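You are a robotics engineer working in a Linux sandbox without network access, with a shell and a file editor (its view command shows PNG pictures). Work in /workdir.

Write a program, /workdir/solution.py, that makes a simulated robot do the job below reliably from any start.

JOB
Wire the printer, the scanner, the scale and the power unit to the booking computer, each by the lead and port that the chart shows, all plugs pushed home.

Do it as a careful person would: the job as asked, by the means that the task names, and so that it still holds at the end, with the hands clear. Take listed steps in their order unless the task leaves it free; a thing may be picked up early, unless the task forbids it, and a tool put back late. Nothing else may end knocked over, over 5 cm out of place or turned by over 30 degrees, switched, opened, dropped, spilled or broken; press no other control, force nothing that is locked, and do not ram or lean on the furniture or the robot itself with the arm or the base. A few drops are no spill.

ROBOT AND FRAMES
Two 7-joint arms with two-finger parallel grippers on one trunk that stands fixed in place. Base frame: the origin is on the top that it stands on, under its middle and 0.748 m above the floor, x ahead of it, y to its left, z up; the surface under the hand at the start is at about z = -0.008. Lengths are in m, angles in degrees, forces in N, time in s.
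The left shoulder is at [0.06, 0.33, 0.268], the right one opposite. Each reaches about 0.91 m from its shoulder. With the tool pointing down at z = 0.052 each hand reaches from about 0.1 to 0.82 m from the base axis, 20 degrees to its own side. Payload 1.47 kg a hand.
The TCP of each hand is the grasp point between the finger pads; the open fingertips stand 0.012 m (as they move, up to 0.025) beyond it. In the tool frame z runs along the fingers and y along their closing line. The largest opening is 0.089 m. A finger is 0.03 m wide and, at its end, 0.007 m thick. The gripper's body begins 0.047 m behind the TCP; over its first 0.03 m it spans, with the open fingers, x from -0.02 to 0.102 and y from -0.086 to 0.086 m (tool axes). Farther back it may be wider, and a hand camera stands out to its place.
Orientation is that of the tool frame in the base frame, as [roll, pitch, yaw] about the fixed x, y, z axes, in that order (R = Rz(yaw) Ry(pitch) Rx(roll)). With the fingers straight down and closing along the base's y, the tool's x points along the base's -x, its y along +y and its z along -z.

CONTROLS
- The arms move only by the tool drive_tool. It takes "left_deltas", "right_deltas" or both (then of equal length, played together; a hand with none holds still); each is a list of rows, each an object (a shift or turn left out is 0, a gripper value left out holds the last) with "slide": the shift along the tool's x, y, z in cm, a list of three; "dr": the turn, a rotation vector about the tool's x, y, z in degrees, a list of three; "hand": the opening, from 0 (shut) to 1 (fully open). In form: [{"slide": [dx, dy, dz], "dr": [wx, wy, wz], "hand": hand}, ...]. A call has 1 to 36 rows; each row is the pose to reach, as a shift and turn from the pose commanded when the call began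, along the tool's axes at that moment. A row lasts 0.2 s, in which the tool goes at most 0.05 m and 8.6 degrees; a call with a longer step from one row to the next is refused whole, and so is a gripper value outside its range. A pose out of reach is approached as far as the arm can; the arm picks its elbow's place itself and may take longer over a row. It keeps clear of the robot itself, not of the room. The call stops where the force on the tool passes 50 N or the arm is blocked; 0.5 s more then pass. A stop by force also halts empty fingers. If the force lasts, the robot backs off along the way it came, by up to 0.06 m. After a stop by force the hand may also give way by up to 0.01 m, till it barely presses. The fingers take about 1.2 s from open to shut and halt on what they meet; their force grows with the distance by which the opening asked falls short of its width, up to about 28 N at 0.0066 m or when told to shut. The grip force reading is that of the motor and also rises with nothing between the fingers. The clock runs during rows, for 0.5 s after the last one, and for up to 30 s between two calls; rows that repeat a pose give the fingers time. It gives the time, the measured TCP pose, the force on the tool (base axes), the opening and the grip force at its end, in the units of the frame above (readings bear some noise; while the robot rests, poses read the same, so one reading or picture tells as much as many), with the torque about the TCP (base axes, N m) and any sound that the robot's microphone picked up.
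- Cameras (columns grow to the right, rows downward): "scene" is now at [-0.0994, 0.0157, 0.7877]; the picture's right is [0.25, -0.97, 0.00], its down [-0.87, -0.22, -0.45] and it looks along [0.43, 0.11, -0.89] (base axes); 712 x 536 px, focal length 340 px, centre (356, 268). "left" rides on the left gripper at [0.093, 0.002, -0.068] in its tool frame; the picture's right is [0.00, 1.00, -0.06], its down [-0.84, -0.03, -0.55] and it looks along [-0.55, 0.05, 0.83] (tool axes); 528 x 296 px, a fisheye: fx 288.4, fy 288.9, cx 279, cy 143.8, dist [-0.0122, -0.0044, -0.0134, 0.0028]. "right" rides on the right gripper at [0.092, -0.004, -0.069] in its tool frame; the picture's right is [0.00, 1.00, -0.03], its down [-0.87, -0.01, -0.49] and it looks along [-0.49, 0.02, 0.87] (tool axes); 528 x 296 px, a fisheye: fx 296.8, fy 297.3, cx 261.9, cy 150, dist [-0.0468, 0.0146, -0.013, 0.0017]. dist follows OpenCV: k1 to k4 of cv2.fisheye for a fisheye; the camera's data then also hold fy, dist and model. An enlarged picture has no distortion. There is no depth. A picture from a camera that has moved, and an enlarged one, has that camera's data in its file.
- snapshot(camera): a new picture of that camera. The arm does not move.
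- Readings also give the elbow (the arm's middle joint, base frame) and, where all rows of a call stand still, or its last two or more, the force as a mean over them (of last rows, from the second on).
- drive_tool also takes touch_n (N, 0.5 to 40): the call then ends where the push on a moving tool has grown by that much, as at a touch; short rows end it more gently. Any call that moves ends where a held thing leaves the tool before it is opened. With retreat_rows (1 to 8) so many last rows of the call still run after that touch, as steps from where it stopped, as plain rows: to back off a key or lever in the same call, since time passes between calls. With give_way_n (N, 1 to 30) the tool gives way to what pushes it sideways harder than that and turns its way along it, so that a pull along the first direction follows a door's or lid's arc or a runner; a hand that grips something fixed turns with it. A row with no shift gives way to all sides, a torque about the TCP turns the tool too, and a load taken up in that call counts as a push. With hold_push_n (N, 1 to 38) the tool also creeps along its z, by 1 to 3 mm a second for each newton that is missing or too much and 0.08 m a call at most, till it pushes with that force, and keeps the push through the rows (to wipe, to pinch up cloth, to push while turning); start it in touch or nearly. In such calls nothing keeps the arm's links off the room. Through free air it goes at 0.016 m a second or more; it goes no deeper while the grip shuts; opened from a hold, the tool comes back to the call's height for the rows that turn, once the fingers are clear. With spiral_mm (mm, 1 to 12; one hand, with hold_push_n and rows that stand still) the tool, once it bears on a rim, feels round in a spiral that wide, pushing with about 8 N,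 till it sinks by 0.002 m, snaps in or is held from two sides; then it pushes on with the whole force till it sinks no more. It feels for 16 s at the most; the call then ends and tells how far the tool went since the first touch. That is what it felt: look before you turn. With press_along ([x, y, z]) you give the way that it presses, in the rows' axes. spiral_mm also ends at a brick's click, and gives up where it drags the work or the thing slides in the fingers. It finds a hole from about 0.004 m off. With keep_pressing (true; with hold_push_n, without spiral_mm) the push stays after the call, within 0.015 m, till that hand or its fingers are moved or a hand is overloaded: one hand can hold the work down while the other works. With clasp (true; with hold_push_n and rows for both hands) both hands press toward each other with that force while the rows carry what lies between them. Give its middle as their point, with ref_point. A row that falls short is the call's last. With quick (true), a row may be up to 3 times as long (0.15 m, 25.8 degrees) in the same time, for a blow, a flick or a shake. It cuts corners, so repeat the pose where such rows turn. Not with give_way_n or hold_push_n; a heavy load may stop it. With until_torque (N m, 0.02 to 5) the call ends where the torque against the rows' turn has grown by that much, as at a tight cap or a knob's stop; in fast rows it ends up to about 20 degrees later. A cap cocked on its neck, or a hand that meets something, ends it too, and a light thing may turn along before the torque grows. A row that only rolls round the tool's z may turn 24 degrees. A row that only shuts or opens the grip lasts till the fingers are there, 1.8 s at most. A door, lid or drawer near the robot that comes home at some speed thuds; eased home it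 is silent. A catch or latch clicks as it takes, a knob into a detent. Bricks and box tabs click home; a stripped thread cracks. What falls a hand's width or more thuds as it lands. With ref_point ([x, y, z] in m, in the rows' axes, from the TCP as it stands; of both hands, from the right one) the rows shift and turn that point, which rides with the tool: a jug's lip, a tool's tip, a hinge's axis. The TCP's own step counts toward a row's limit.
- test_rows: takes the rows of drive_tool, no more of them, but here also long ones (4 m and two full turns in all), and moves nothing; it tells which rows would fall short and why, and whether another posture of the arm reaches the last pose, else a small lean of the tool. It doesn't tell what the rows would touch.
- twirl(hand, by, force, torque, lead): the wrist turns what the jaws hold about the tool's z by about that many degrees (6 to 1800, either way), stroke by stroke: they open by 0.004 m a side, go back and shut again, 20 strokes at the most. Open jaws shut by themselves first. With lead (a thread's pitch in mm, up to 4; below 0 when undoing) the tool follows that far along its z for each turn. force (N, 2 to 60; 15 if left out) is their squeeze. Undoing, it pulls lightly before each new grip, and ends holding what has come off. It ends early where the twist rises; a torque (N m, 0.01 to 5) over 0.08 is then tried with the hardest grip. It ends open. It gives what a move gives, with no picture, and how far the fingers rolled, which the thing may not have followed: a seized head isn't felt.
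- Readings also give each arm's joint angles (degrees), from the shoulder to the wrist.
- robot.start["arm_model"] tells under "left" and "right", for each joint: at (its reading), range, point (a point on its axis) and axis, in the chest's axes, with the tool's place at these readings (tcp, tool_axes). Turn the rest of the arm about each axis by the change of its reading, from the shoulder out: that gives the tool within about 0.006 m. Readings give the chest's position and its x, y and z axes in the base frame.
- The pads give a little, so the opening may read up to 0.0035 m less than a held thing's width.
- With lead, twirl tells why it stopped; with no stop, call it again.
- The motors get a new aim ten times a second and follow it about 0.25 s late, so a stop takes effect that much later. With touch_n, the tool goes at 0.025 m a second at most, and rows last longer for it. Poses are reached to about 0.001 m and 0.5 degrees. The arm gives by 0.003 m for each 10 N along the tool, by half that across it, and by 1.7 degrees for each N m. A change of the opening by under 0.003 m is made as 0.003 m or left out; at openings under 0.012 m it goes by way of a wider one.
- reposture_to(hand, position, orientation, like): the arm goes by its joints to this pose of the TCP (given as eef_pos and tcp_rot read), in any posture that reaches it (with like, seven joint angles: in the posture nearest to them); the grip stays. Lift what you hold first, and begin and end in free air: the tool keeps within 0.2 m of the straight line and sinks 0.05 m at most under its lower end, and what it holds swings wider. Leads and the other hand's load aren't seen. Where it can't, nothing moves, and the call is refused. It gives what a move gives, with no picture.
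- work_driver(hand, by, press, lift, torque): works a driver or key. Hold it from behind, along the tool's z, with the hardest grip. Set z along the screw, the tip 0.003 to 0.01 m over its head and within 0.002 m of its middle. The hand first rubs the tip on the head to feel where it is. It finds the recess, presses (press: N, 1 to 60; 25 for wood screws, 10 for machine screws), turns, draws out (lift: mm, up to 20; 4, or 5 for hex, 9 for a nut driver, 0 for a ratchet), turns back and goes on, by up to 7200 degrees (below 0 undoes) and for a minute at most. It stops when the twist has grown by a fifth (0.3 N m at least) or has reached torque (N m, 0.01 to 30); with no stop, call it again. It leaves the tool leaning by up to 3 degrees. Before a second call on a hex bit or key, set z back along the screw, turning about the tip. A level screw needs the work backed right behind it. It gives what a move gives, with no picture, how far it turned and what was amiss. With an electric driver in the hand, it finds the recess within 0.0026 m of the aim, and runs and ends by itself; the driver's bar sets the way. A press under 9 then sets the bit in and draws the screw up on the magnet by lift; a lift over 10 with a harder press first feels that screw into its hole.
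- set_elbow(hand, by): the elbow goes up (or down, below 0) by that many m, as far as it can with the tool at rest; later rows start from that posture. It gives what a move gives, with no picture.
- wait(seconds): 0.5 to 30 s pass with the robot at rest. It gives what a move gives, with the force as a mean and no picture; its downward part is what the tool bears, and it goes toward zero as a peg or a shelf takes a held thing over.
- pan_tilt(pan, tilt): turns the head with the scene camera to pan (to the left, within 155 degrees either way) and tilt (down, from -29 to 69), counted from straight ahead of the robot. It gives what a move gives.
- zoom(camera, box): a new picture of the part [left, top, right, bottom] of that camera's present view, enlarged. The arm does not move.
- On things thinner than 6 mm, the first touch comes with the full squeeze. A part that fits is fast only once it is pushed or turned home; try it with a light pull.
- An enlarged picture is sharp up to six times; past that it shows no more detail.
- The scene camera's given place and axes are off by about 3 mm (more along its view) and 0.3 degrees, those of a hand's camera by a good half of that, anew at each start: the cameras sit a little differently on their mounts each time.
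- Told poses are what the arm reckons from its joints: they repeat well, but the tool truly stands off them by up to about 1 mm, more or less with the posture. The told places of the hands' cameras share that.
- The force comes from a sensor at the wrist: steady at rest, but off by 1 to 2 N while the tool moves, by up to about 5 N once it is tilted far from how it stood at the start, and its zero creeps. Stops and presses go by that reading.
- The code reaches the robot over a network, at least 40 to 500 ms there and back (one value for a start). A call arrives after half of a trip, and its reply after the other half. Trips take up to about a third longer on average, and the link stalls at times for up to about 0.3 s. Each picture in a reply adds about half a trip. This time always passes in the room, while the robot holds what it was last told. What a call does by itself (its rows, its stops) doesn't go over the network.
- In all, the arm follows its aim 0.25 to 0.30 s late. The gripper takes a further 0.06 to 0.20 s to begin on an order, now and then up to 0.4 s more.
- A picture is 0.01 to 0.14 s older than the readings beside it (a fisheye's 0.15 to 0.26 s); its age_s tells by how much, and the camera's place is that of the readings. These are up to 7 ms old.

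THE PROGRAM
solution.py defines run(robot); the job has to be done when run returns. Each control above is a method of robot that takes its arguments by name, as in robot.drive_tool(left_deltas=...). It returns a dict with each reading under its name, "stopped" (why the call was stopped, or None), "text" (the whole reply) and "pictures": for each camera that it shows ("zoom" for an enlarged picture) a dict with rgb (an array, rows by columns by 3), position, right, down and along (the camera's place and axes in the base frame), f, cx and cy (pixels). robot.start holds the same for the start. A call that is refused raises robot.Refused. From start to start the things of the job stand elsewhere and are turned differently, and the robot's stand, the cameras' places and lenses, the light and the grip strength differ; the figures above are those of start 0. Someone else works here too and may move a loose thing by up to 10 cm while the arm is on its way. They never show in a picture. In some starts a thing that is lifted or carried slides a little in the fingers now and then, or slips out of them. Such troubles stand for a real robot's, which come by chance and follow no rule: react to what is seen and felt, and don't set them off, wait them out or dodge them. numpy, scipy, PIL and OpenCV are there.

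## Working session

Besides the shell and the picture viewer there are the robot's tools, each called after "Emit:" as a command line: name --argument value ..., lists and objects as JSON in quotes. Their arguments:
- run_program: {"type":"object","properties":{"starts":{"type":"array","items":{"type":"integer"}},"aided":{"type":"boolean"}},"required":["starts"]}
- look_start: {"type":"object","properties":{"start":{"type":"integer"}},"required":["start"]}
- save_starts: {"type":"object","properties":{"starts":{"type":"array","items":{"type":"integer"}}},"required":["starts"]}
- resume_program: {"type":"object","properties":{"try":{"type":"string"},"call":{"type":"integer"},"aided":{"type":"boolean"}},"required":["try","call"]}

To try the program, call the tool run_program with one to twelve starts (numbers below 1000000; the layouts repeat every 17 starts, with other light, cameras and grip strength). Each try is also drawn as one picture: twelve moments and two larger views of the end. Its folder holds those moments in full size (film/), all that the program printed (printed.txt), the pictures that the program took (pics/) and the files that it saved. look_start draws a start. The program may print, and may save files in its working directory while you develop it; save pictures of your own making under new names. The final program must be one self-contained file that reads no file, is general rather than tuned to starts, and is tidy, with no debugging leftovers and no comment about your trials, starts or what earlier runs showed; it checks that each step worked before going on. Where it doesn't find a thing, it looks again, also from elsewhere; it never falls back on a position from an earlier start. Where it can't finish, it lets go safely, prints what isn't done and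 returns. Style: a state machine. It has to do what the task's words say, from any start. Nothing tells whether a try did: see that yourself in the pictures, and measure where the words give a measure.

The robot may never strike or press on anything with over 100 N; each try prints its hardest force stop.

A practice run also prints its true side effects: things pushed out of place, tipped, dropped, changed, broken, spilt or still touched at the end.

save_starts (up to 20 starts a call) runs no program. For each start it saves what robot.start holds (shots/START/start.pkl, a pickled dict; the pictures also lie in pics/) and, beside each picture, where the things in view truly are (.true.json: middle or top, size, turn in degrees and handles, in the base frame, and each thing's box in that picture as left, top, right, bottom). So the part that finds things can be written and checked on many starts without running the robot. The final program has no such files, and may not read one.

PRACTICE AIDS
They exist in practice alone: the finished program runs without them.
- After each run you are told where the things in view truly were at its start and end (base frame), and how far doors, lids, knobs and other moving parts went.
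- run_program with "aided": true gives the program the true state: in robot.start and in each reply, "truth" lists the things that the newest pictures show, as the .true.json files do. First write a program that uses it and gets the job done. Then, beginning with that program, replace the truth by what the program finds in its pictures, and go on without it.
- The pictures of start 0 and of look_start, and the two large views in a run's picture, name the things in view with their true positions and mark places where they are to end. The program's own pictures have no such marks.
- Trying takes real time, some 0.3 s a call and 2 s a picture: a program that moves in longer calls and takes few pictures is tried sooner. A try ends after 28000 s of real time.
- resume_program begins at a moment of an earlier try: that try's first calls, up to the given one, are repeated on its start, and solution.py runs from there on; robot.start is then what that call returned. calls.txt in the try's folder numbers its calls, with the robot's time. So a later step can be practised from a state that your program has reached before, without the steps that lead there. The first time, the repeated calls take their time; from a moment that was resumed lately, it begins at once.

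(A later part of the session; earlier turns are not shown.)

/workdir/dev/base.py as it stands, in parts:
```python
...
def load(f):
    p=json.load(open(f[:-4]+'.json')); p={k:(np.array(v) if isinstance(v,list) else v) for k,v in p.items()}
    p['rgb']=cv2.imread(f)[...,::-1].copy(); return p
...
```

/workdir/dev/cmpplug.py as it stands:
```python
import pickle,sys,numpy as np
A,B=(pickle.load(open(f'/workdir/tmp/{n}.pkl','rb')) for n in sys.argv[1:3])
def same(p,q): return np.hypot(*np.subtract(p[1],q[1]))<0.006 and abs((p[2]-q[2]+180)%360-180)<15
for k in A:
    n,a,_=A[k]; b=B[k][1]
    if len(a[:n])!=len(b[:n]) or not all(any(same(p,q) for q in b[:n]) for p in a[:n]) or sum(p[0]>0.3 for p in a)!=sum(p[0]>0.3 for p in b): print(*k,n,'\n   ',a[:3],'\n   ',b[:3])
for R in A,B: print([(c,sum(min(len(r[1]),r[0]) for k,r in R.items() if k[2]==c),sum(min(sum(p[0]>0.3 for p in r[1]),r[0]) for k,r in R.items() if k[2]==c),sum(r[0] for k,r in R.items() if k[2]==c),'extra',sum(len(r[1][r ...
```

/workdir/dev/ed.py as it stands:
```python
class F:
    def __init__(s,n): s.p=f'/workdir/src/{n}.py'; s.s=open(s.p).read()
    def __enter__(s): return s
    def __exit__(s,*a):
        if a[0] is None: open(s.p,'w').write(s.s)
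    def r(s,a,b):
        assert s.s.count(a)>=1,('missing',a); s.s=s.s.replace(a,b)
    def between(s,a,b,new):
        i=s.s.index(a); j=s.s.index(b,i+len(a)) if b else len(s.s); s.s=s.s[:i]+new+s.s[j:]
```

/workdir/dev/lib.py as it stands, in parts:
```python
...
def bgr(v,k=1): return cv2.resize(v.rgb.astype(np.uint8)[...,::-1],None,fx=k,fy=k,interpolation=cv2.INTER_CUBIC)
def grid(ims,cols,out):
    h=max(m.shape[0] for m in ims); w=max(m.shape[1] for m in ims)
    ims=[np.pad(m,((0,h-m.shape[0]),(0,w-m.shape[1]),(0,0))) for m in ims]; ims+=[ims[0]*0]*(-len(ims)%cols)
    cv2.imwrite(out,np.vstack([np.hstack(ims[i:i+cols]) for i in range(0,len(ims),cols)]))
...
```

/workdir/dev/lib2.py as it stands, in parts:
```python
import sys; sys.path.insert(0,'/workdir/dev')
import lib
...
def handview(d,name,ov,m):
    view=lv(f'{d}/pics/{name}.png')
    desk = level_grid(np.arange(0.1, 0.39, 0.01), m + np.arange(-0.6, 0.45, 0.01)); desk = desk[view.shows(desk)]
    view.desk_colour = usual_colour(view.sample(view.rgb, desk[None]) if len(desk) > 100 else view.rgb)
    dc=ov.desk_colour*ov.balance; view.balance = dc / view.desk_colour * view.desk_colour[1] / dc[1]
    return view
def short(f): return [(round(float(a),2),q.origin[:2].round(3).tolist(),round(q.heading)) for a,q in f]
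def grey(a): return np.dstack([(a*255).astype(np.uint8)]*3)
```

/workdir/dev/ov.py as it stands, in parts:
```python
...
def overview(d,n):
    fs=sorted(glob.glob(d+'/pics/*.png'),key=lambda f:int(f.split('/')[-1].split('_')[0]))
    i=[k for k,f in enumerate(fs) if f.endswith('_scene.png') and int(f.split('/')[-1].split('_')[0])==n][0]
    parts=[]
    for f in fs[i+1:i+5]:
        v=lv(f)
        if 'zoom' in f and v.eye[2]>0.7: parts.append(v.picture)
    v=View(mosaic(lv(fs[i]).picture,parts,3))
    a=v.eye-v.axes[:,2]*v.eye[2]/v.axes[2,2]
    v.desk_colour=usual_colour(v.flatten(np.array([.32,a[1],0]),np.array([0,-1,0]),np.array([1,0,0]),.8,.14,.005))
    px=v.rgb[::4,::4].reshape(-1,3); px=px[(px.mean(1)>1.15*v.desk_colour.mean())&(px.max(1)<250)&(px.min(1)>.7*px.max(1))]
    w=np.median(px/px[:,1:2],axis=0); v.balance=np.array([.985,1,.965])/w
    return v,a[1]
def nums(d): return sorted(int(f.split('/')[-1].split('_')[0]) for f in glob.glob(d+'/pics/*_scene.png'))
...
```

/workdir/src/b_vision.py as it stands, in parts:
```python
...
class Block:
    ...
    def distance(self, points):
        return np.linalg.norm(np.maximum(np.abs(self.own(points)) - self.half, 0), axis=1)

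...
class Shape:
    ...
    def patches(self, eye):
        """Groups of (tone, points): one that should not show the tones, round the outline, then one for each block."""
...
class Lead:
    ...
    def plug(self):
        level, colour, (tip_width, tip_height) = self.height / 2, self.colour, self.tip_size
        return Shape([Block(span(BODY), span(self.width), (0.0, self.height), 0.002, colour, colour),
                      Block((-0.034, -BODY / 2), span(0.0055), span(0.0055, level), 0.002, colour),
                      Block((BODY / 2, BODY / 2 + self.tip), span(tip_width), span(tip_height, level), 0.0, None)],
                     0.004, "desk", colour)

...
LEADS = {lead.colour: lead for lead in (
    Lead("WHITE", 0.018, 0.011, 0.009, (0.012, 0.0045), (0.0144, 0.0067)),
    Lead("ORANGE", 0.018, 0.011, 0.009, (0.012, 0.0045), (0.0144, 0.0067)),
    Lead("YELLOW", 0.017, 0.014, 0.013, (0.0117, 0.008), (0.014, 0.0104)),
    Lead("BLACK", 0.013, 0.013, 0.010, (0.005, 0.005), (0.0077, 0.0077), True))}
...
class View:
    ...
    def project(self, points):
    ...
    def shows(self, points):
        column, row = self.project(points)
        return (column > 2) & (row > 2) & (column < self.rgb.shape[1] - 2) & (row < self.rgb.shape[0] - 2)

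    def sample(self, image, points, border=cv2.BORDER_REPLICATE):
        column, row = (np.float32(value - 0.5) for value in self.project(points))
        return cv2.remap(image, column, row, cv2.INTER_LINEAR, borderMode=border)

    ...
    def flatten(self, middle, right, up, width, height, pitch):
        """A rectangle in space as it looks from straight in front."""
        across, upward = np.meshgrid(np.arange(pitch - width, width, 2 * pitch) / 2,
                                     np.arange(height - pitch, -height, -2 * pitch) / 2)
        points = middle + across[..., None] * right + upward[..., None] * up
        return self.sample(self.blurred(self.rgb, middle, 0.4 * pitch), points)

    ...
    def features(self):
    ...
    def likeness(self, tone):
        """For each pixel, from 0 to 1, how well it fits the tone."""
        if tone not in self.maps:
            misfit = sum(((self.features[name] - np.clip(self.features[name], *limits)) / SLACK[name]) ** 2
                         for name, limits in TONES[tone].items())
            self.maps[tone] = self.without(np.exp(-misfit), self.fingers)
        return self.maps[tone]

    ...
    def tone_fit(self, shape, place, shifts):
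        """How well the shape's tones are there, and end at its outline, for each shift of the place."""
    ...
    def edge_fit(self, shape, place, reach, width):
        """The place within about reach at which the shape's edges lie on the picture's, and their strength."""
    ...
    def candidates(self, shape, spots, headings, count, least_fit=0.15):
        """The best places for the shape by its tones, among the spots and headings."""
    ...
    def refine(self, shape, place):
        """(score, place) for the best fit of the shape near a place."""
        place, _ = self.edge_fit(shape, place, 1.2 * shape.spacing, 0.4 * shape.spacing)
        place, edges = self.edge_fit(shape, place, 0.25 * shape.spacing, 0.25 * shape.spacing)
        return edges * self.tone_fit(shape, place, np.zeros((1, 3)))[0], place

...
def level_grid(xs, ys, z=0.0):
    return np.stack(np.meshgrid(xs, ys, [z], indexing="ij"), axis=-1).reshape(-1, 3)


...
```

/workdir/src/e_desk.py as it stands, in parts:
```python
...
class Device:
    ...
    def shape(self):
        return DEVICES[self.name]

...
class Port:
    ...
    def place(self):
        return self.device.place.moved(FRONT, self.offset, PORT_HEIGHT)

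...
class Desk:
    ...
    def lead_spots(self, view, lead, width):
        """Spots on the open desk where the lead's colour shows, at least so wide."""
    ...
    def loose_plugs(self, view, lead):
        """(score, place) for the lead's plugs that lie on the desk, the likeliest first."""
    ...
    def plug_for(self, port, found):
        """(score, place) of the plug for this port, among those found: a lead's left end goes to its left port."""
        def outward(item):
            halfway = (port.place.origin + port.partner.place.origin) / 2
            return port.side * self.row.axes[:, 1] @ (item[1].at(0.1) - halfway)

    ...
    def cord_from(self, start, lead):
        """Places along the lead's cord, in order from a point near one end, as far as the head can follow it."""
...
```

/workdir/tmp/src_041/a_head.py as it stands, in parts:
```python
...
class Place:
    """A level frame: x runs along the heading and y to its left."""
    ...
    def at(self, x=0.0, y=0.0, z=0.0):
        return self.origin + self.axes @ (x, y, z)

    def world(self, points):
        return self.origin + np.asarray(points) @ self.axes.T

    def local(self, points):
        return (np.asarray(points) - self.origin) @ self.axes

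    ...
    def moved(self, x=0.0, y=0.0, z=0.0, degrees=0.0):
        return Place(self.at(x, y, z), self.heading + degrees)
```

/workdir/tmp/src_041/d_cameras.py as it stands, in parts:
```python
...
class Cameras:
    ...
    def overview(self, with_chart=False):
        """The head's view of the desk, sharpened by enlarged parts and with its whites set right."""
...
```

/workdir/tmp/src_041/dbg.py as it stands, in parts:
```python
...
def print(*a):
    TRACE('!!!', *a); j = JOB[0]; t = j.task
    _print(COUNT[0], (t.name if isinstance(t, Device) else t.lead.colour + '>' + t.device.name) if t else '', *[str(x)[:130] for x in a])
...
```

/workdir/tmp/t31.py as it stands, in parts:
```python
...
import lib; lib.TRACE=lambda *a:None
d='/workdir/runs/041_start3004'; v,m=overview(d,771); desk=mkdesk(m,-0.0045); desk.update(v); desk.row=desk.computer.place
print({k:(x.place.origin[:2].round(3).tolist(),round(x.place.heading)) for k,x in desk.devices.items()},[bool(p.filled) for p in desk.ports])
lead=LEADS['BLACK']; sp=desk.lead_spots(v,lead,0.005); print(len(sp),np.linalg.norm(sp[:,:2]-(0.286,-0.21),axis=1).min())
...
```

View /workdir/tmp/a.png

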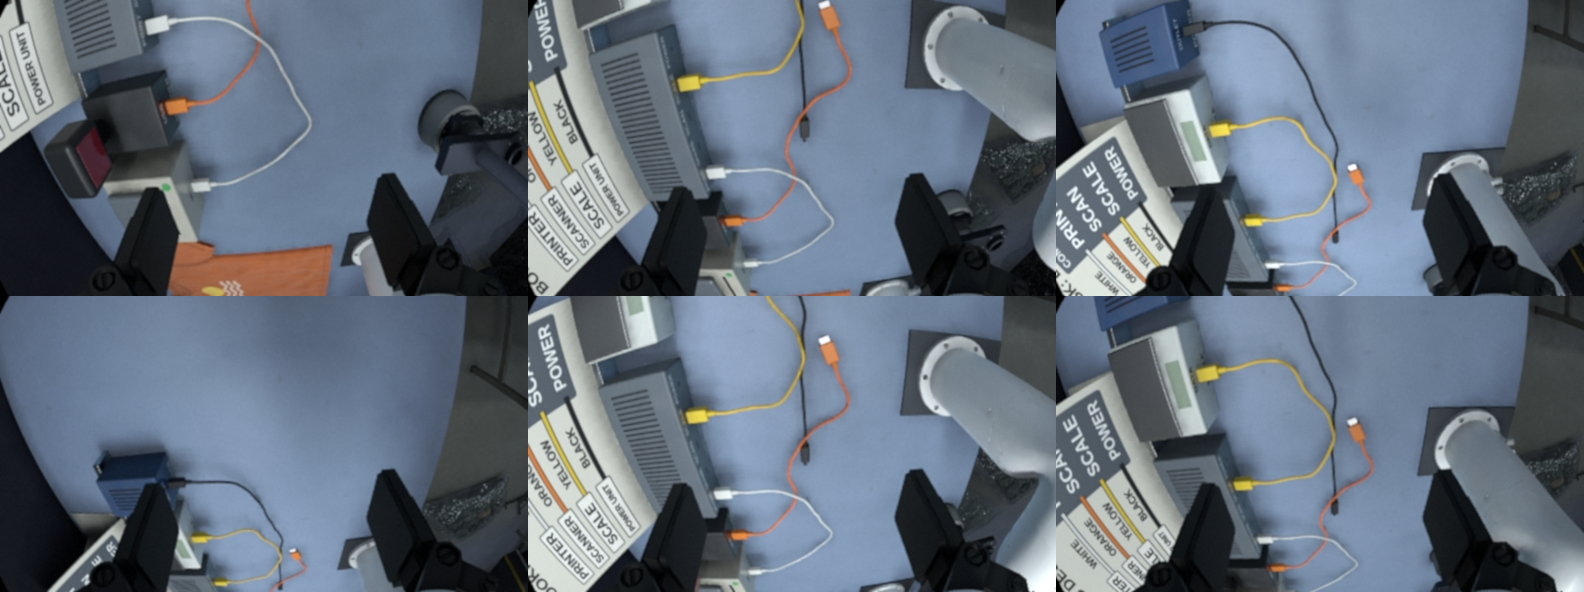

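```bash
cd /workdir && cat > tmp/t32.py <<'EOF'
import sys,time; sys.path.insert(0,'/workdir/dev')
from lib2 import *
import lib; lib.TRACE=lambda *a:None
d='/workdir/runs/041_start3004'; v,m=overview(d,771)
ims=[]
def parts(w,sh,p):
    out=[]
    for group in sh.patches(p.local(w.eye)):
        f=[w.sample(w.likeness(t),p.world(q)[None]) for t,q in group]; out.append(round(float(np.hstack(f).mean()),2))
    return out, round(float(w.tone_fit(sh,p,np.zeros((1,3)))[0]),2), round(w.edge_fit(sh,p,0.001,0.001)[1],2)
for n in 'ov 782_right 802_right 806_right'.split():
    w=handview(d,n,v,m) if n!='ov' else v
    for c,o,h in (('BLACK',(0.288,-0.21),90),('ORANGE',(0.25,-0.362),-70)):
        s,p=w.refine(LEADS[c].plug,Place(np.array([*o,-0.0045]),h)); u,r=map(int,w.project(p.at(0,0,0.012)))
        print(n,c,short([(s,p)]),parts(w,LEADS[c].plug,p),{k:round(float(f[r,u]),2) for k,f in w.features.items()})
    if n!='ov': ims+=[cv2.resize(x[:200,150:400],None,fx=1.5,fy=1.5) for x in (bgr(w),grey(w.likeness('BLACK')),grey(w.likeness('ORANGE')),grey(w.likeness('desk')))]
grid(ims,4,'/workdir/tmp/a.png')
EOF
python tmp/t32.py
```

```text
ov BLACK [(0.27, [0.29, -0.212], 90)] ([0.17, 0.95, 0.4, 1.0, 0.55], 0.4, np.float64(0.68)) {'light': -0.72, 'red': -0.01, 'blue': -0.02, 'tint': 0.16, 'above': 0.38, 'below': 0.71, 'stripes': 0.05}
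ov ORANGE [(0.0, [0.253, -0.357], -66)] ([0.0, 0.0, 0.0, 1.0, 0.0], 0.0, np.float64(0.19)) {'light': 0.42, 'red': -0.02, 'blue': -0.04, 'tint': 0.17, 'above': 0.11, 'below': 0.0, 'stripes': 0.01}
782_right BLACK [(0.1, [0.285, -0.211], 89)] ([0.04, 0.8, 0.15, 0.92, 0.33], 0.19, np.float64(0.54)) {'light': -0.64, 'red': -0.01, 'blue': -0.03, 'tint': 0.16, 'above': 0.06, 'below': 0.54, 'stripes': 0.02}
782_right ORANGE [(0.44, [0.25, -0.363], -71)] ([0.0, 0.99, 0.63, 1.0, 1.0], 0.8, np.float64(0.55)) {'light': -0.03, 'red': 0.46, 'blue': -0.5, 'tint': 0.83, 'above': 0.14, 'below': 0.0, 'stripes': 0.0}
802_right BLACK [(0.09, [0.285, -0.211], 88)] ([0.02, 0.78, 0.16, 0.91, 0.27], 0.17, np.float64(0.52)) {'light': -0.73, 'red': -0.02, 'blue': -0.02, 'tint': 0.15, 'above': 0.05, 'below': 0.66, 'stripes': 0.03}
802_right ORANGE [(0.27, [0.25, -0.362], -70)] ([0.0, 0.5, 0.48, 1.0, 1.0], 0.5, np.float64(0.54)) {'light': -0.03, 'red': 0.45, 'blue': -0.49, 'tint': 0.81, 'above': 0.19, 'below': 0.01, 'stripes': 0.0}
806_right BLACK [(0.06, [0.285, -0.213], 88)] ([0.06, 0.61, 0.14, 0.79, 0.23], 0.12, np.float64(0.52)) {'light': -0.89, 'red': -0.01, 'blue': 0.0, 'tint': 0.14, 'above': 0.03, 'below': 0.89, 'stripes': 0.03}
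806_right ORANGE [(0.23, [0.249, -0.361], -69)] ([0.0, 0.51, 0.41, 0.96, 1.0], 0.45, np.float64(0.51)) {'light': -0.1, 'red': 0.48, 'blue': -0.53, 'tint': 0.86, 'above': 0.1, 'below': 0.0, 'stripes': 0.0}
```

View /workdir/tmp/a.png

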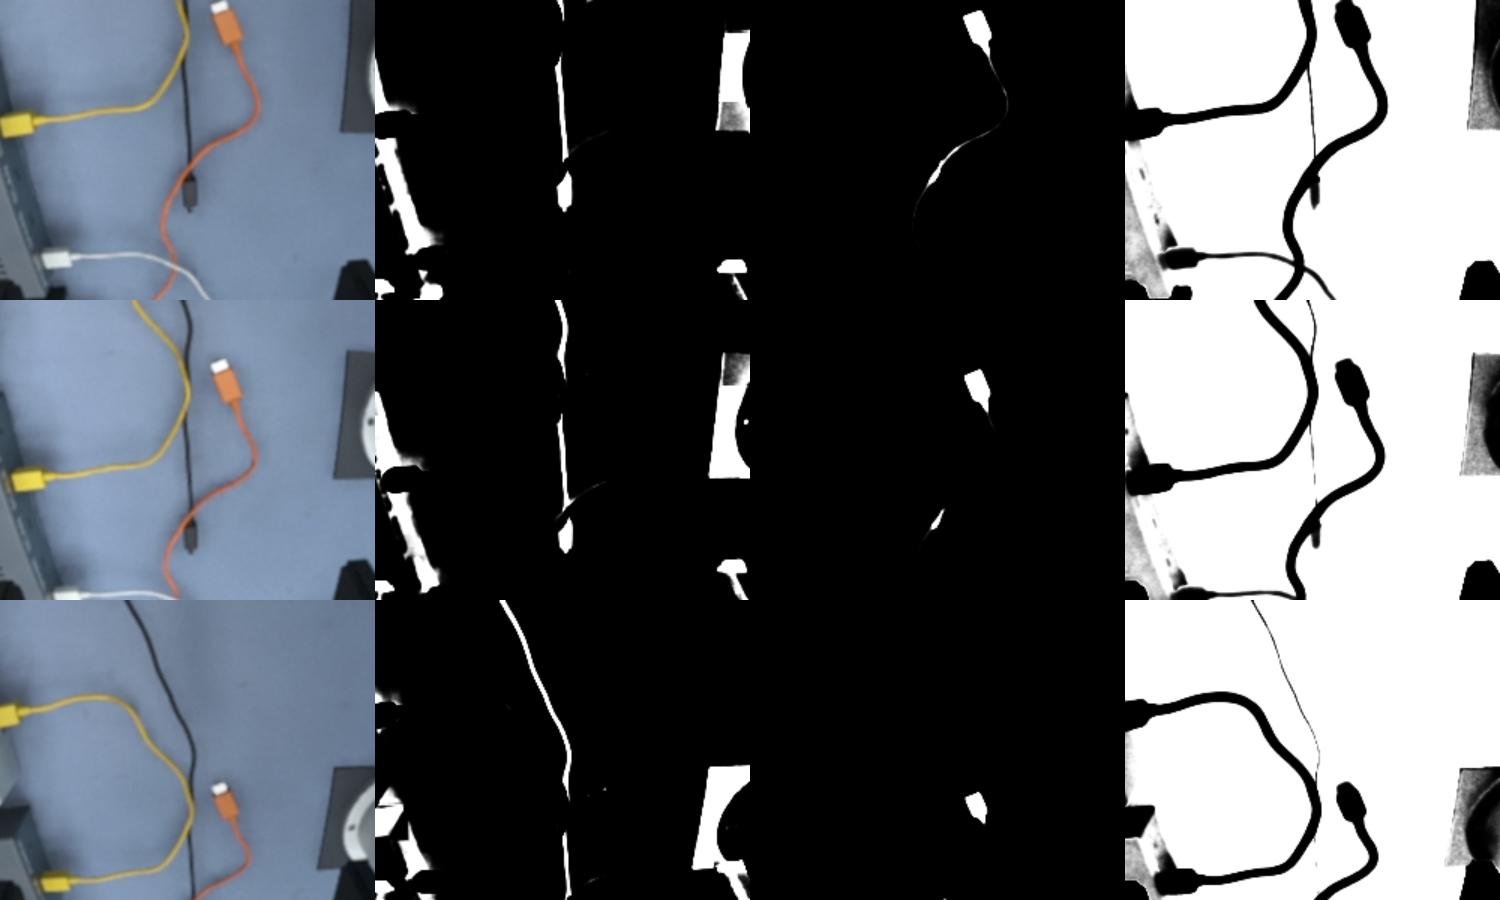

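```bash
cd /workdir && cat > tmp/t33.py <<'EOF'
import sys,time; sys.path.insert(0,'/workdir/dev')
from lib2 import *
import lib; lib.TRACE=lambda *a:None
ims=[]
def cloud(w,m,label):
    pts=level_grid(np.arange(0.15,0.38,0.001),m+np.arange(-0.35,0.25,0.001),0.0); pts=pts[w.shows(pts)]
    u,r=(np.int32(a) for a in w.project(pts)); F=w.features
    dk=np.log(w.desk_colour*w.balance+4); dr,db=dk[0]-dk[1],dk[2]-dk[1]
    red,blue,light=F['red'][r,u]-dr,F['blue'][r,u]-db,F['light'][r,u]
    im=np.full((260,260,3),255,np.uint8)
    for a,b,c,l in zip(red,blue,w.rgb[r,u],light):
        if l>-0.8 and np.hypot(a,b)>0.1: cv2.circle(im,(int(20-b*120),int(240-a*120)),1,[int(x) for x in c[::-1]],-1)
    for ang in (20,30,40): cv2.line(im,(20,240),(int(20+400*np.cos(np.radians(ang))),int(240-400*np.sin(np.radians(ang)))),(0,0,0),1)
    cv2.circle(im,(20,240),48,(0,0,0),1); cv2.line(im,(0,int(240-(0.36-dr)*120)),(260,int(240-(0.36-dr)*120)),(0,0,255),1)
    cv2.line(im,(int(20+(0.45+db)*120),0),(int(20+(0.45+db)*120),260),(0,160,0),1)
    cv2.putText(im,label,(3,15),0,.45,(0,0,0),1); ims.append(im)
for d in sorted(glob.glob('/workdir/runs/04[01]*')):
    n=nums(d)[5]; v,m=overview(d,n); cloud(v,m,d[18:])
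    fs=sorted([f for f in glob.glob(d+'/pics/*.png') if f.endswith(('left.png','right.png')) and int(f.split('/')[-1].split('_')[0])>0])
    cloud(handview(d,fs[-1].split('/')[-1][:-4],v,m),m,fs[-1].split('/')[-1])
grid(ims,6,'/workdir/tmp/a.png')
EOF
python tmp/t33.py
```

```text
(no output)
```

View /workdir/tmp/a.png

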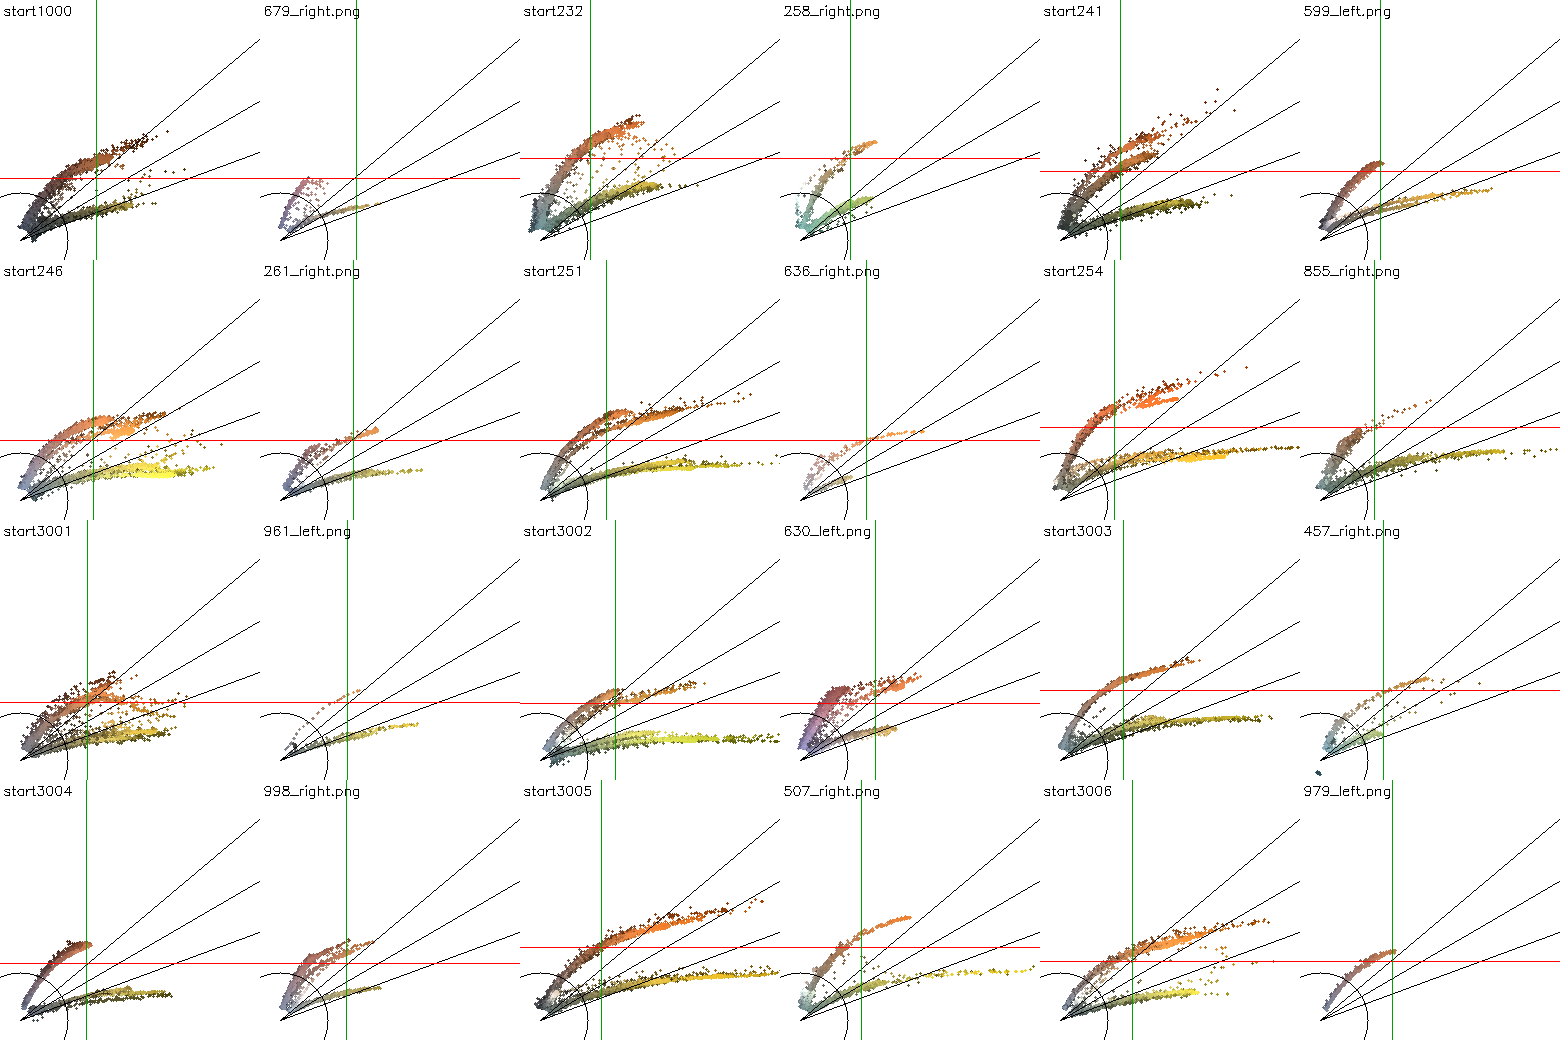

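```bash
cd /workdir && cat > tmp/e3.py <<'EOF'
import sys; sys.path.insert(0,'/workdir/dev')
from ed import F
with F('b_vision') as f:
    f.r('''"red": (0.36, 2.0), "blue": (-4.0, -0.30)}''','''"red": (0.36, 2.0), "blue": (-4.0, -0.14)}''')
with F('e_desk') as f:
    f.between('''        def outward(item):''','''        return found[0] if found''','''        def outward(place):
            return port.side * self.row.local(place.origin)[1]

        def is_this_end(plug):
            far_end = [plug, *self.cord_from(plug.at(-0.04), port.lead)][-1]
            return outward(plug.moved(0.1)) > outward(far_end)

        if not port.partner.filled:
            if len(found) > 1 and found[1][0] > SURE:
                return max(found[:2], key=lambda item: outward(item[1].moved(0.1)))
            found = [item for item in found if is_this_end(item[1])]
''')
    f.r('''        spots = self.lead_spots(self.view, lead, 0.0)
        spots = spots[self.row.local(spots)[:, 0] < FRONT - 0.025]
        pieces = sorted(self.view.candidates(lead.cord, spots, np.arange(-90, 90, 10), 40, 0.5),
                        key=lambda piece: piece.distance(start))
''','''        if lead.colour not in self.cords:
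            spots = self.lead_spots(self.view, lead, 0.0)
            spots = spots[self.row.local(spots)[:, 0] < FRONT - 0.025]
            self.cords[lead.colour] = list(self.view.candidates(lead.cord, spots, np.arange(-90, 90, 10), 40, 0.5))
        pieces = sorted(self.cords[lead.colour], key=lambda piece: piece.distance(start))
''')
    f.r('''        self.sight_error = np.zeros(3)   #''','''        self.cords = {}                  # the pieces of each lead's cord that show in it
        self.sight_error = np.zeros(3)   #''')
    f.r('''        self.view = view
        for device''','''        self.view, self.cords = view, {}
        for device''')
    f.r('''            goals = [Place(piece.origin, onward + degrees).moved(share * (0.07 + end.distance(piece.origin)))
''','''            pull = min(0.07 + end.distance(piece.origin), 0.2)
            goals = [Place(piece.origin, onward + degrees).moved(share * pull)
''')
    f.r('''from FAINT on it may be there, from SURE on it is.
FAINT, SURE = 0.12, 0.3''','''from FAINT on it may be there, from LIKELY on it is worth a close look.
FAINT, LIKELY, SURE = 0.12, 0.21, 0.3''')
with F('f_job') as f:
    f.r('''        other_end = desk.plug_for(port.partner, desk.loose_plugs(desk.view, port.lead))[1]
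''','''        sightings = desk.loose_plugs(desk.view, port.lead)
        _, other_end = desk.plug_for(port.partner, sightings)
''')
    f.r('''                likely = [(score, place) for score, place in found
                          if score > SURE or any(clue.distance(place.origin) < 0.04 for clue in clues)]
                _, self.plug = desk.plug_for(port, likely)
                if self.plug:
                    return self.approach_plug
        self.plug = None
        return self.reel_in
''','''                _, self.plug = desk.plug_for(port, [item for item in found if item[0] > SURE or near(item[1], 0.04)])
                if self.plug:
                    return self.approach_plug
                sightings += found
        likely = [item for item in sightings if item[0] > LIKELY and near(item[1], 0.15) and not self.misses]
        _, self.plug = desk.plug_for(port, sorted(likely, key=lambda item: -item[0]))
        return self.approach_plug if self.plug else self.reel_in
''')
    f.r('''        port, desk, hint = self.task, self.desk, self.plug
''','''        def near(place, reach):
            return any(clue.distance(place.origin) < reach for clue in clues)

        port, desk, hint = self.task, self.desk, self.plug
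''')
    f.r('''        ports = [port for port in desk.ports if port.device.done and not port.done and port.failures < TRIES]
''','''        self.progress = max(self.progress, sum(port.done for port in desk.ports))
        ports = [port for port in desk.ports
                 if port.device.done and not port.done and port.failures < TRIES + self.progress]
''')
    f.r('''        self.viewpoint = 0
''','''        self.progress = 0             # the most plugs that have been home at once; each earns the others one more try
        self.viewpoint = 0
''')
    f.r('''        self.task.awkward, self.way_back = False, []
''','''        self.task.awkward, self.task.failures, self.way_back = False, self.task.failures + 1, []
''')
EOF
python tmp/e3.py; export OMP_NUM_THREADS=1 OPENBLAS_NUM_THREADS=1; python dev/evplug.py src p_new2; python dev/cmpplug.py p_new p_new2; python tmp/t31.py
```

```text
301 1.6267644386279074
040_start1000 35 ORANGE 2 
    [(0.41, [0.29, -0.095], -72), (0.28, [0.163, 0.304], 107)] 
    [(0.46, [0.29, -0.095], -72), (0.32, [0.163, 0.305], 107)]
040_start1000 334 ORANGE 2 
    [(0.43, [0.289, -0.096], -74), (0.27, [0.163, 0.305], 108)] 
    [(0.45, [0.289, -0.096], -74), (0.32, [0.163, 0.305], 108)]
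040_start1000 604 ORANGE 2 
    [(0.3, [0.29, -0.096], -75), (0.24, [0.162, 0.308], 108)] 
    [(0.33, [0.29, -0.096], -75), (0.3, [0.163, 0.305], 107)]
041_start3004 1040 ORANGE 1 
    [] 
    [(0.12, [0.294, -0.241], -119)]
[('WHITE', 115, 90, 121, 'extra', 36, 0), ('ORANGE', 107, 88, 113, 'extra', 4, 0), ('YELLOW', 99, 93, 106, 'extra', 18, 0), ('BLACK', 100, 79, 100, 'extra', 58, 1)]
[('WHITE', 115, 90, 121, 'extra', 36, 0), ('ORANGE', 108, 91, 113, 'extra', 8, 0), ('YELLOW', 99, 93, 106, 'extra', 18, 0), ('BLACK', 100, 79, 100, 'extra', 58, 1)]
{'COMPUTER': ([0.494, -0.253], 3), 'SCALE': ([0.508, -0.475], 3), 'SCANNER': ([0.481, -0.056], 4), 'PRINTER': ([0.477, 0.075], 4), 'POWER UNIT': ([0.514, -0.611], 2)} [True, True, True, False, True, True, True, False]
898 0.0011425838423410883
[(0.27, [0.29, -0.212], 89), (0.11, [0.323, -0.532], 112), (0.08, [0.467, -0.405], 186)] [(0.27, [0.29, -0.212], 90)]
778_right [105. 123. 147.] [(0.21, [0.019, -0.046], -155), (0.21, [0.047, -0.011], 78), (0.12, [-0.02, 0.093], 117)] [(0.12, [0.312, -0.146], 94)]
782_right [121. 141. 168.] [(0.22, [0.003, -0.384], 160), (0.17, [0.289, -0.308], -81), (0.16, [-0.02, -0.05], -30)] [(0.52, [0.25, -0.363], -71), (0.12, [0.229, -0.324], 125)]
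786_right [141. 164. 195.] [(0.17, [0.358, -0.59], 146), (0.16, [0.048, -0.002], -81), (0.14, [0.136, -0.289], 96)] [(0.29, [0.249, -0.362], -69)]
790_right [128. 149. 178.] [] [(0.18, [0.249, -0.362], -68)]
802_right [132. 154. 183.] [] [(0.37, [0.25, -0.362], -70)]
806_right [120. 141. 167.] [] [(0.33, [0.249, -0.361], -70)]
```

```bash
cd /workdir && cat > tmp/t34.py <<'EOF'
import sys,time; sys.path.insert(0,'/workdir/dev')
from lib2 import *
R=pickle.load(open('/workdir/tmp/p_new2.pkl','rb')); ims=[]; seen=set()
for (d,n,c),(k,f,_) in R.items():
    for s,o,h in f[:k]:
        key=(d,c,round(o[0]*20),round(o[1]*20))
        if s<=0.3 and key not in seen:
            seen.add(key); v,m=overview('/workdir/runs/'+d,n)
            a=(np.array([*o,0.003]),np.array([0,-1,0]),np.array([1,0,0]),.14,.1,.14/190)
            im=v.flatten(*a).astype(np.uint8)[...,::-1].copy()
            cv2.putText(im,f'{d[9:]}:{n} {c[0]} {s} {h}',(2,11),0,.4,(0,255,255),1); cv2.circle(im,(95,68),2,(255,0,255),-1); ims.append(im)
print(len(ims)); grid(ims,8,'/workdir/tmp/a.png')
EOF
python tmp/t34.py
```

```text
50
```

View /workdir/tmp/a.png

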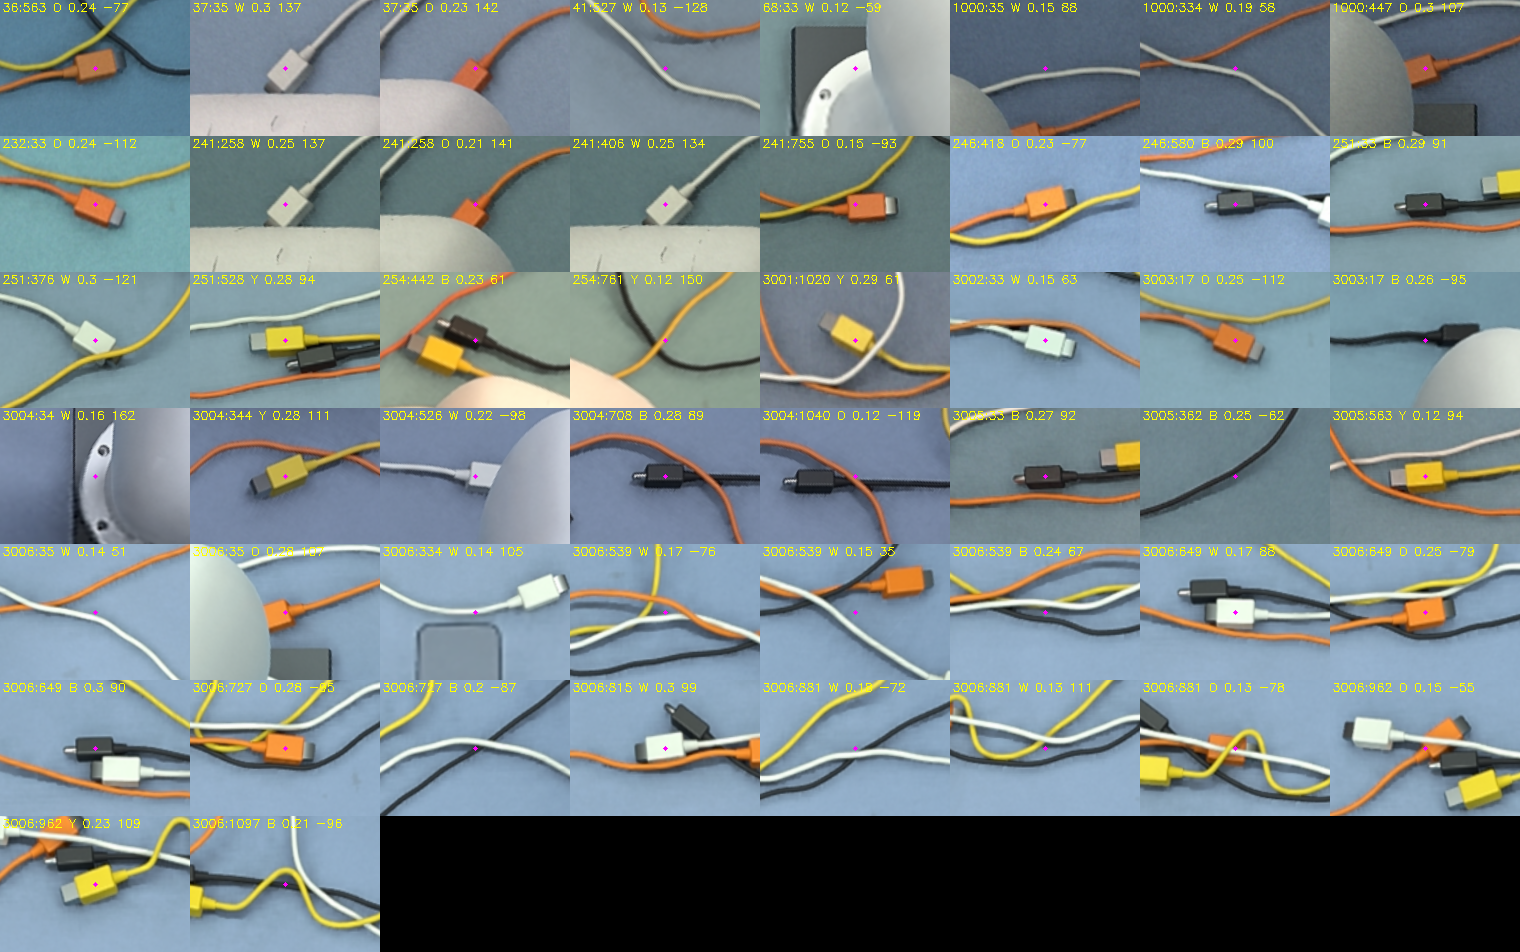

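```bash
cd /workdir && cp -r src tmp/src_042 && cat > tmp/e4.py <<'EOF'
import sys; sys.path.insert(0,'/workdir/dev')
from ed import F
with F('b_vision') as f:
    f.r('''    ends: str = None     # the tone that does not run on past its tip
''','''    plug: str = None     # its colour, if it is a plug
''')
    f.between('''        if shape.ends:''','''    def edge_fit''','''        return fit * shares[1] * self.plug_fit(shape.plug, place, shifts) if shape.plug else fit

    def plug_fit(self, colour, place, shifts):
        """Tells a plug from a part of something else: its cord does not run on, and some desk shows on both sides."""
        def rows(tone, xs, ys):
            points = place.world(level_grid(xs, ys, CORD)) + shifts[:, None]
            return self.sample(self.likeness(tone), points).reshape(-1, len(xs), len(ys))

        runs_on = rows(colour, np.linspace(0.016, 0.05, 10), np.linspace(-0.01, 0.01, 11)).max(axis=2).min(axis=1)
        bare = [rows("desk", np.linspace(-0.03, 0.02, 4), side * np.linspace(0.014, 0.039, 6)).mean(axis=(1, 2))
                for side in (1, -1)]
        return (1 - 0.7 * runs_on) * np.sqrt(np.minimum(np.min(bare, axis=0) / 0.4, 1))

''')
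    f.r('''                     0.004, "desk", colour)''','''                     0.004, plug=colour)''')
EOF
python tmp/e4.py; export OMP_NUM_THREADS=1 OPENBLAS_NUM_THREADS=1; python dev/evplug.py src p_new3; python dev/cmpplug.py p_new2 p_new3 | tail -2
cat > tmp/t34.py <<'EOF'
import sys,time; sys.path.insert(0,'/workdir/dev')
from lib2 import *
R=pickle.load(open(f'/workdir/tmp/{sys.argv[1]}.pkl','rb')); ims=[]; seen=set(); items=[]
for (d,n,c),(k,f,_) in R.items():
    for i,(s,o,h) in enumerate(f):
        key=(d,c,round(o[0]*20),round(o[1]*20))
        if (s<=0.36 or i>=k) and key not in seen:
            seen.add(key); items.append((s,d,n,c,o,h))
for s,d,n,c,o,h in sorted(items)[::-1][:56]:
    v,m=overview('/workdir/runs/'+d,n)
    a=(np.array([*o,0.003]),np.array([0,-1,0]),np.array([1,0,0]),.14,.1,.14/190)
    im=v.flatten(*a).astype(np.uint8)[...,::-1].copy()
    cv2.putText(im,f'{d[9:]}:{n} {c[0]} {s} {h}',(2,11),0,.4,(0,255,255),1); cv2.circle(im,(95,68),2,(255,0,255),-1); ims.append(im)
print(len(items)); grid(ims,8,'/workdir/tmp/a.png')
EOF
python tmp/t34.py p_new3
```

```text
301 1.6173519988438543
[('WHITE', 115, 90, 121, 'extra', 36, 0), ('ORANGE', 108, 91, 113, 'extra', 8, 0), ('YELLOW', 99, 93, 106, 'extra', 18, 0), ('BLACK', 100, 79, 100, 'extra', 58, 1)]
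[('WHITE', 114, 54, 121, 'extra', 55, 1), ('ORANGE', 111, 96, 113, 'extra', 34, 0), ('YELLOW', 99, 96, 106, 'extra', 6, 0), ('BLACK', 99, 94, 100, 'extra', 36, 1)]
122
```

```bash
cd /workdir && cat > tmp/t35.py <<'EOF'
import sys,time; sys.path.insert(0,'/workdir/dev')
from lib2 import *
R=pickle.load(open(f'/workdir/tmp/p_new2.pkl','rb')); seen=set(); ims=[]
for (d,n,c),(k,f,_) in R.items():
    if c!='WHITE' or d in seen or not f: continue
    seen.add(d); s,o,h=f[0]; w,m=overview('/workdir/runs/'+d,n); hh=pickle.load(open(f'/workdir/tmp/ov_{d}.pkl','rb'))[0][2]
    p=Place(np.array([*o,hh]),h); sh=LEADS[c].plug; s2,p=w.refine(sh,p)
    print(d,s,round(s2,2),[[round(float(w.sample(w.likeness(t),p.world(q)[None]).mean()),2) for t,q in g] for g in sh.patches(p.local(w.eye))[1:]],w.plug_fit(c,p,np.zeros((1,3))).round(2))
EOF
python tmp/t35.py
```

```text
035_start35 0.64 0.54 [[0.67, 1.0], [0.94]] [1.]
035_start36 0.6 0.49 [[0.61, 1.0], [0.93]] [1.]
035_start37 0.38 0.21 [[0.09, 1.0], [0.85]] [0.94]
035_start38 0.43 0.25 [[0.18, 1.0], [0.85]] [1.]
035_start41 0.45 0.29 [[0.31, 1.0], [0.84]] [1.]
035_start68 0.5 0.49 [[0.73, 1.0], [0.93]] [1.]
040_start1000 0.58 0.58 [[1.0], [0.92]] [1.]
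040_start232 0.49 0.37 [[0.5, 1.0], [0.84]] [1.]
040_start241 0.47 0.28 [[0.22, 1.0], [0.87]] [0.99]
040_start246 0.45 0.31 [[0.65, 0.38, 1.0], [0.86]] [1.]
040_start251 0.41 0.23 [[0.13, 1.0], [0.84]] [1.]
040_start254 0.39 0.19 [[0.03, 1.0], [0.82]] [1.]
041_start3001 0.52 0.36 [[0.62, 0.45, 1.0], [0.94]] [1.]
041_start3002 0.45 0.26 [[0.53, 0.22, 1.0], [0.88]] [1.]
041_start3003 0.46 0.35 [[0.49, 1.0], [0.83]] [1.]
041_start3004 0.48 0.36 [[0.46, 1.0], [0.87]] [1.]
041_start3005 0.47 0.32 [[0.34, 1.0], [0.84]] [1.]
041_start3006 0.51 0.51 [[1.0], [0.86]] [1.]
```

```bash
cd /workdir && cat > tmp/e5.py <<'EOF'
import sys; sys.path.insert(0,'/workdir/dev')
from ed import F
with F('b_vision') as f:
    f.between('''        return fit * shares[1] * self.plug_fit''','''    def edge_fit''','''        return fit * self.plug_fit(shape.blocks[0], place, shifts) if shape.is_plug else fit

    def plug_fit(self, body, place, shifts):
        """Tells a plug from a part of something else: its top is whole, its cord ends and the desk shows beside it."""
        def rows(tone, *grid):
            points = place.world(level_grid(*grid)) + shifts[:, None]
            return self.sample(self.likeness(tone), points).reshape(len(shifts), len(grid[0]), -1)

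        top = rows(body.top, np.linspace(*body.x, 4) * 0.7, np.linspace(*body.y, 5) * 0.7, body.z[1])
        ahead = rows(body.top, np.linspace(0.016, 0.05, 10), np.linspace(-0.01, 0.01, 11), CORD)
        bare = np.minimum(*(rows("desk", np.linspace(-0.03, 0.02, 4), side * np.linspace(0.014, 0.039, 6), CORD)
                            .mean(axis=(1, 2)) for side in (1, -1)))
        return top.mean(axis=(1, 2)) * (1 - 0.7 * ahead.max(axis=2).min(axis=1)) * np.minimum(bare / 0.4, 1) ** 0.5

''')
    f.r('''    plug: str = None     # its colour, if it is a plug
''','''    is_plug: bool = False
''')
    f.r('''0.004, plug=colour)''','''0.004, is_plug=True)''')
EOF
python tmp/e5.py; export OMP_NUM_THREADS=1 OPENBLAS_NUM_THREADS=1; python dev/evplug.py src p_new3; python dev/cmpplug.py p_new2 p_new3 | tail -2; python tmp/t34.py p_new3
```

```text
301 1.698774717747508
[('WHITE', 115, 90, 121, 'extra', 36, 0), ('ORANGE', 108, 91, 113, 'extra', 8, 0), ('YELLOW', 99, 93, 106, 'extra', 18, 0), ('BLACK', 100, 79, 100, 'extra', 58, 1)]
[('WHITE', 118, 104, 121, 'extra', 111, 6), ('ORANGE', 113, 98, 113, 'extra', 70, 0), ('YELLOW', 99, 99, 106, 'extra', 6, 0), ('BLACK', 100, 95, 100, 'extra', 82, 1)]
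130
```

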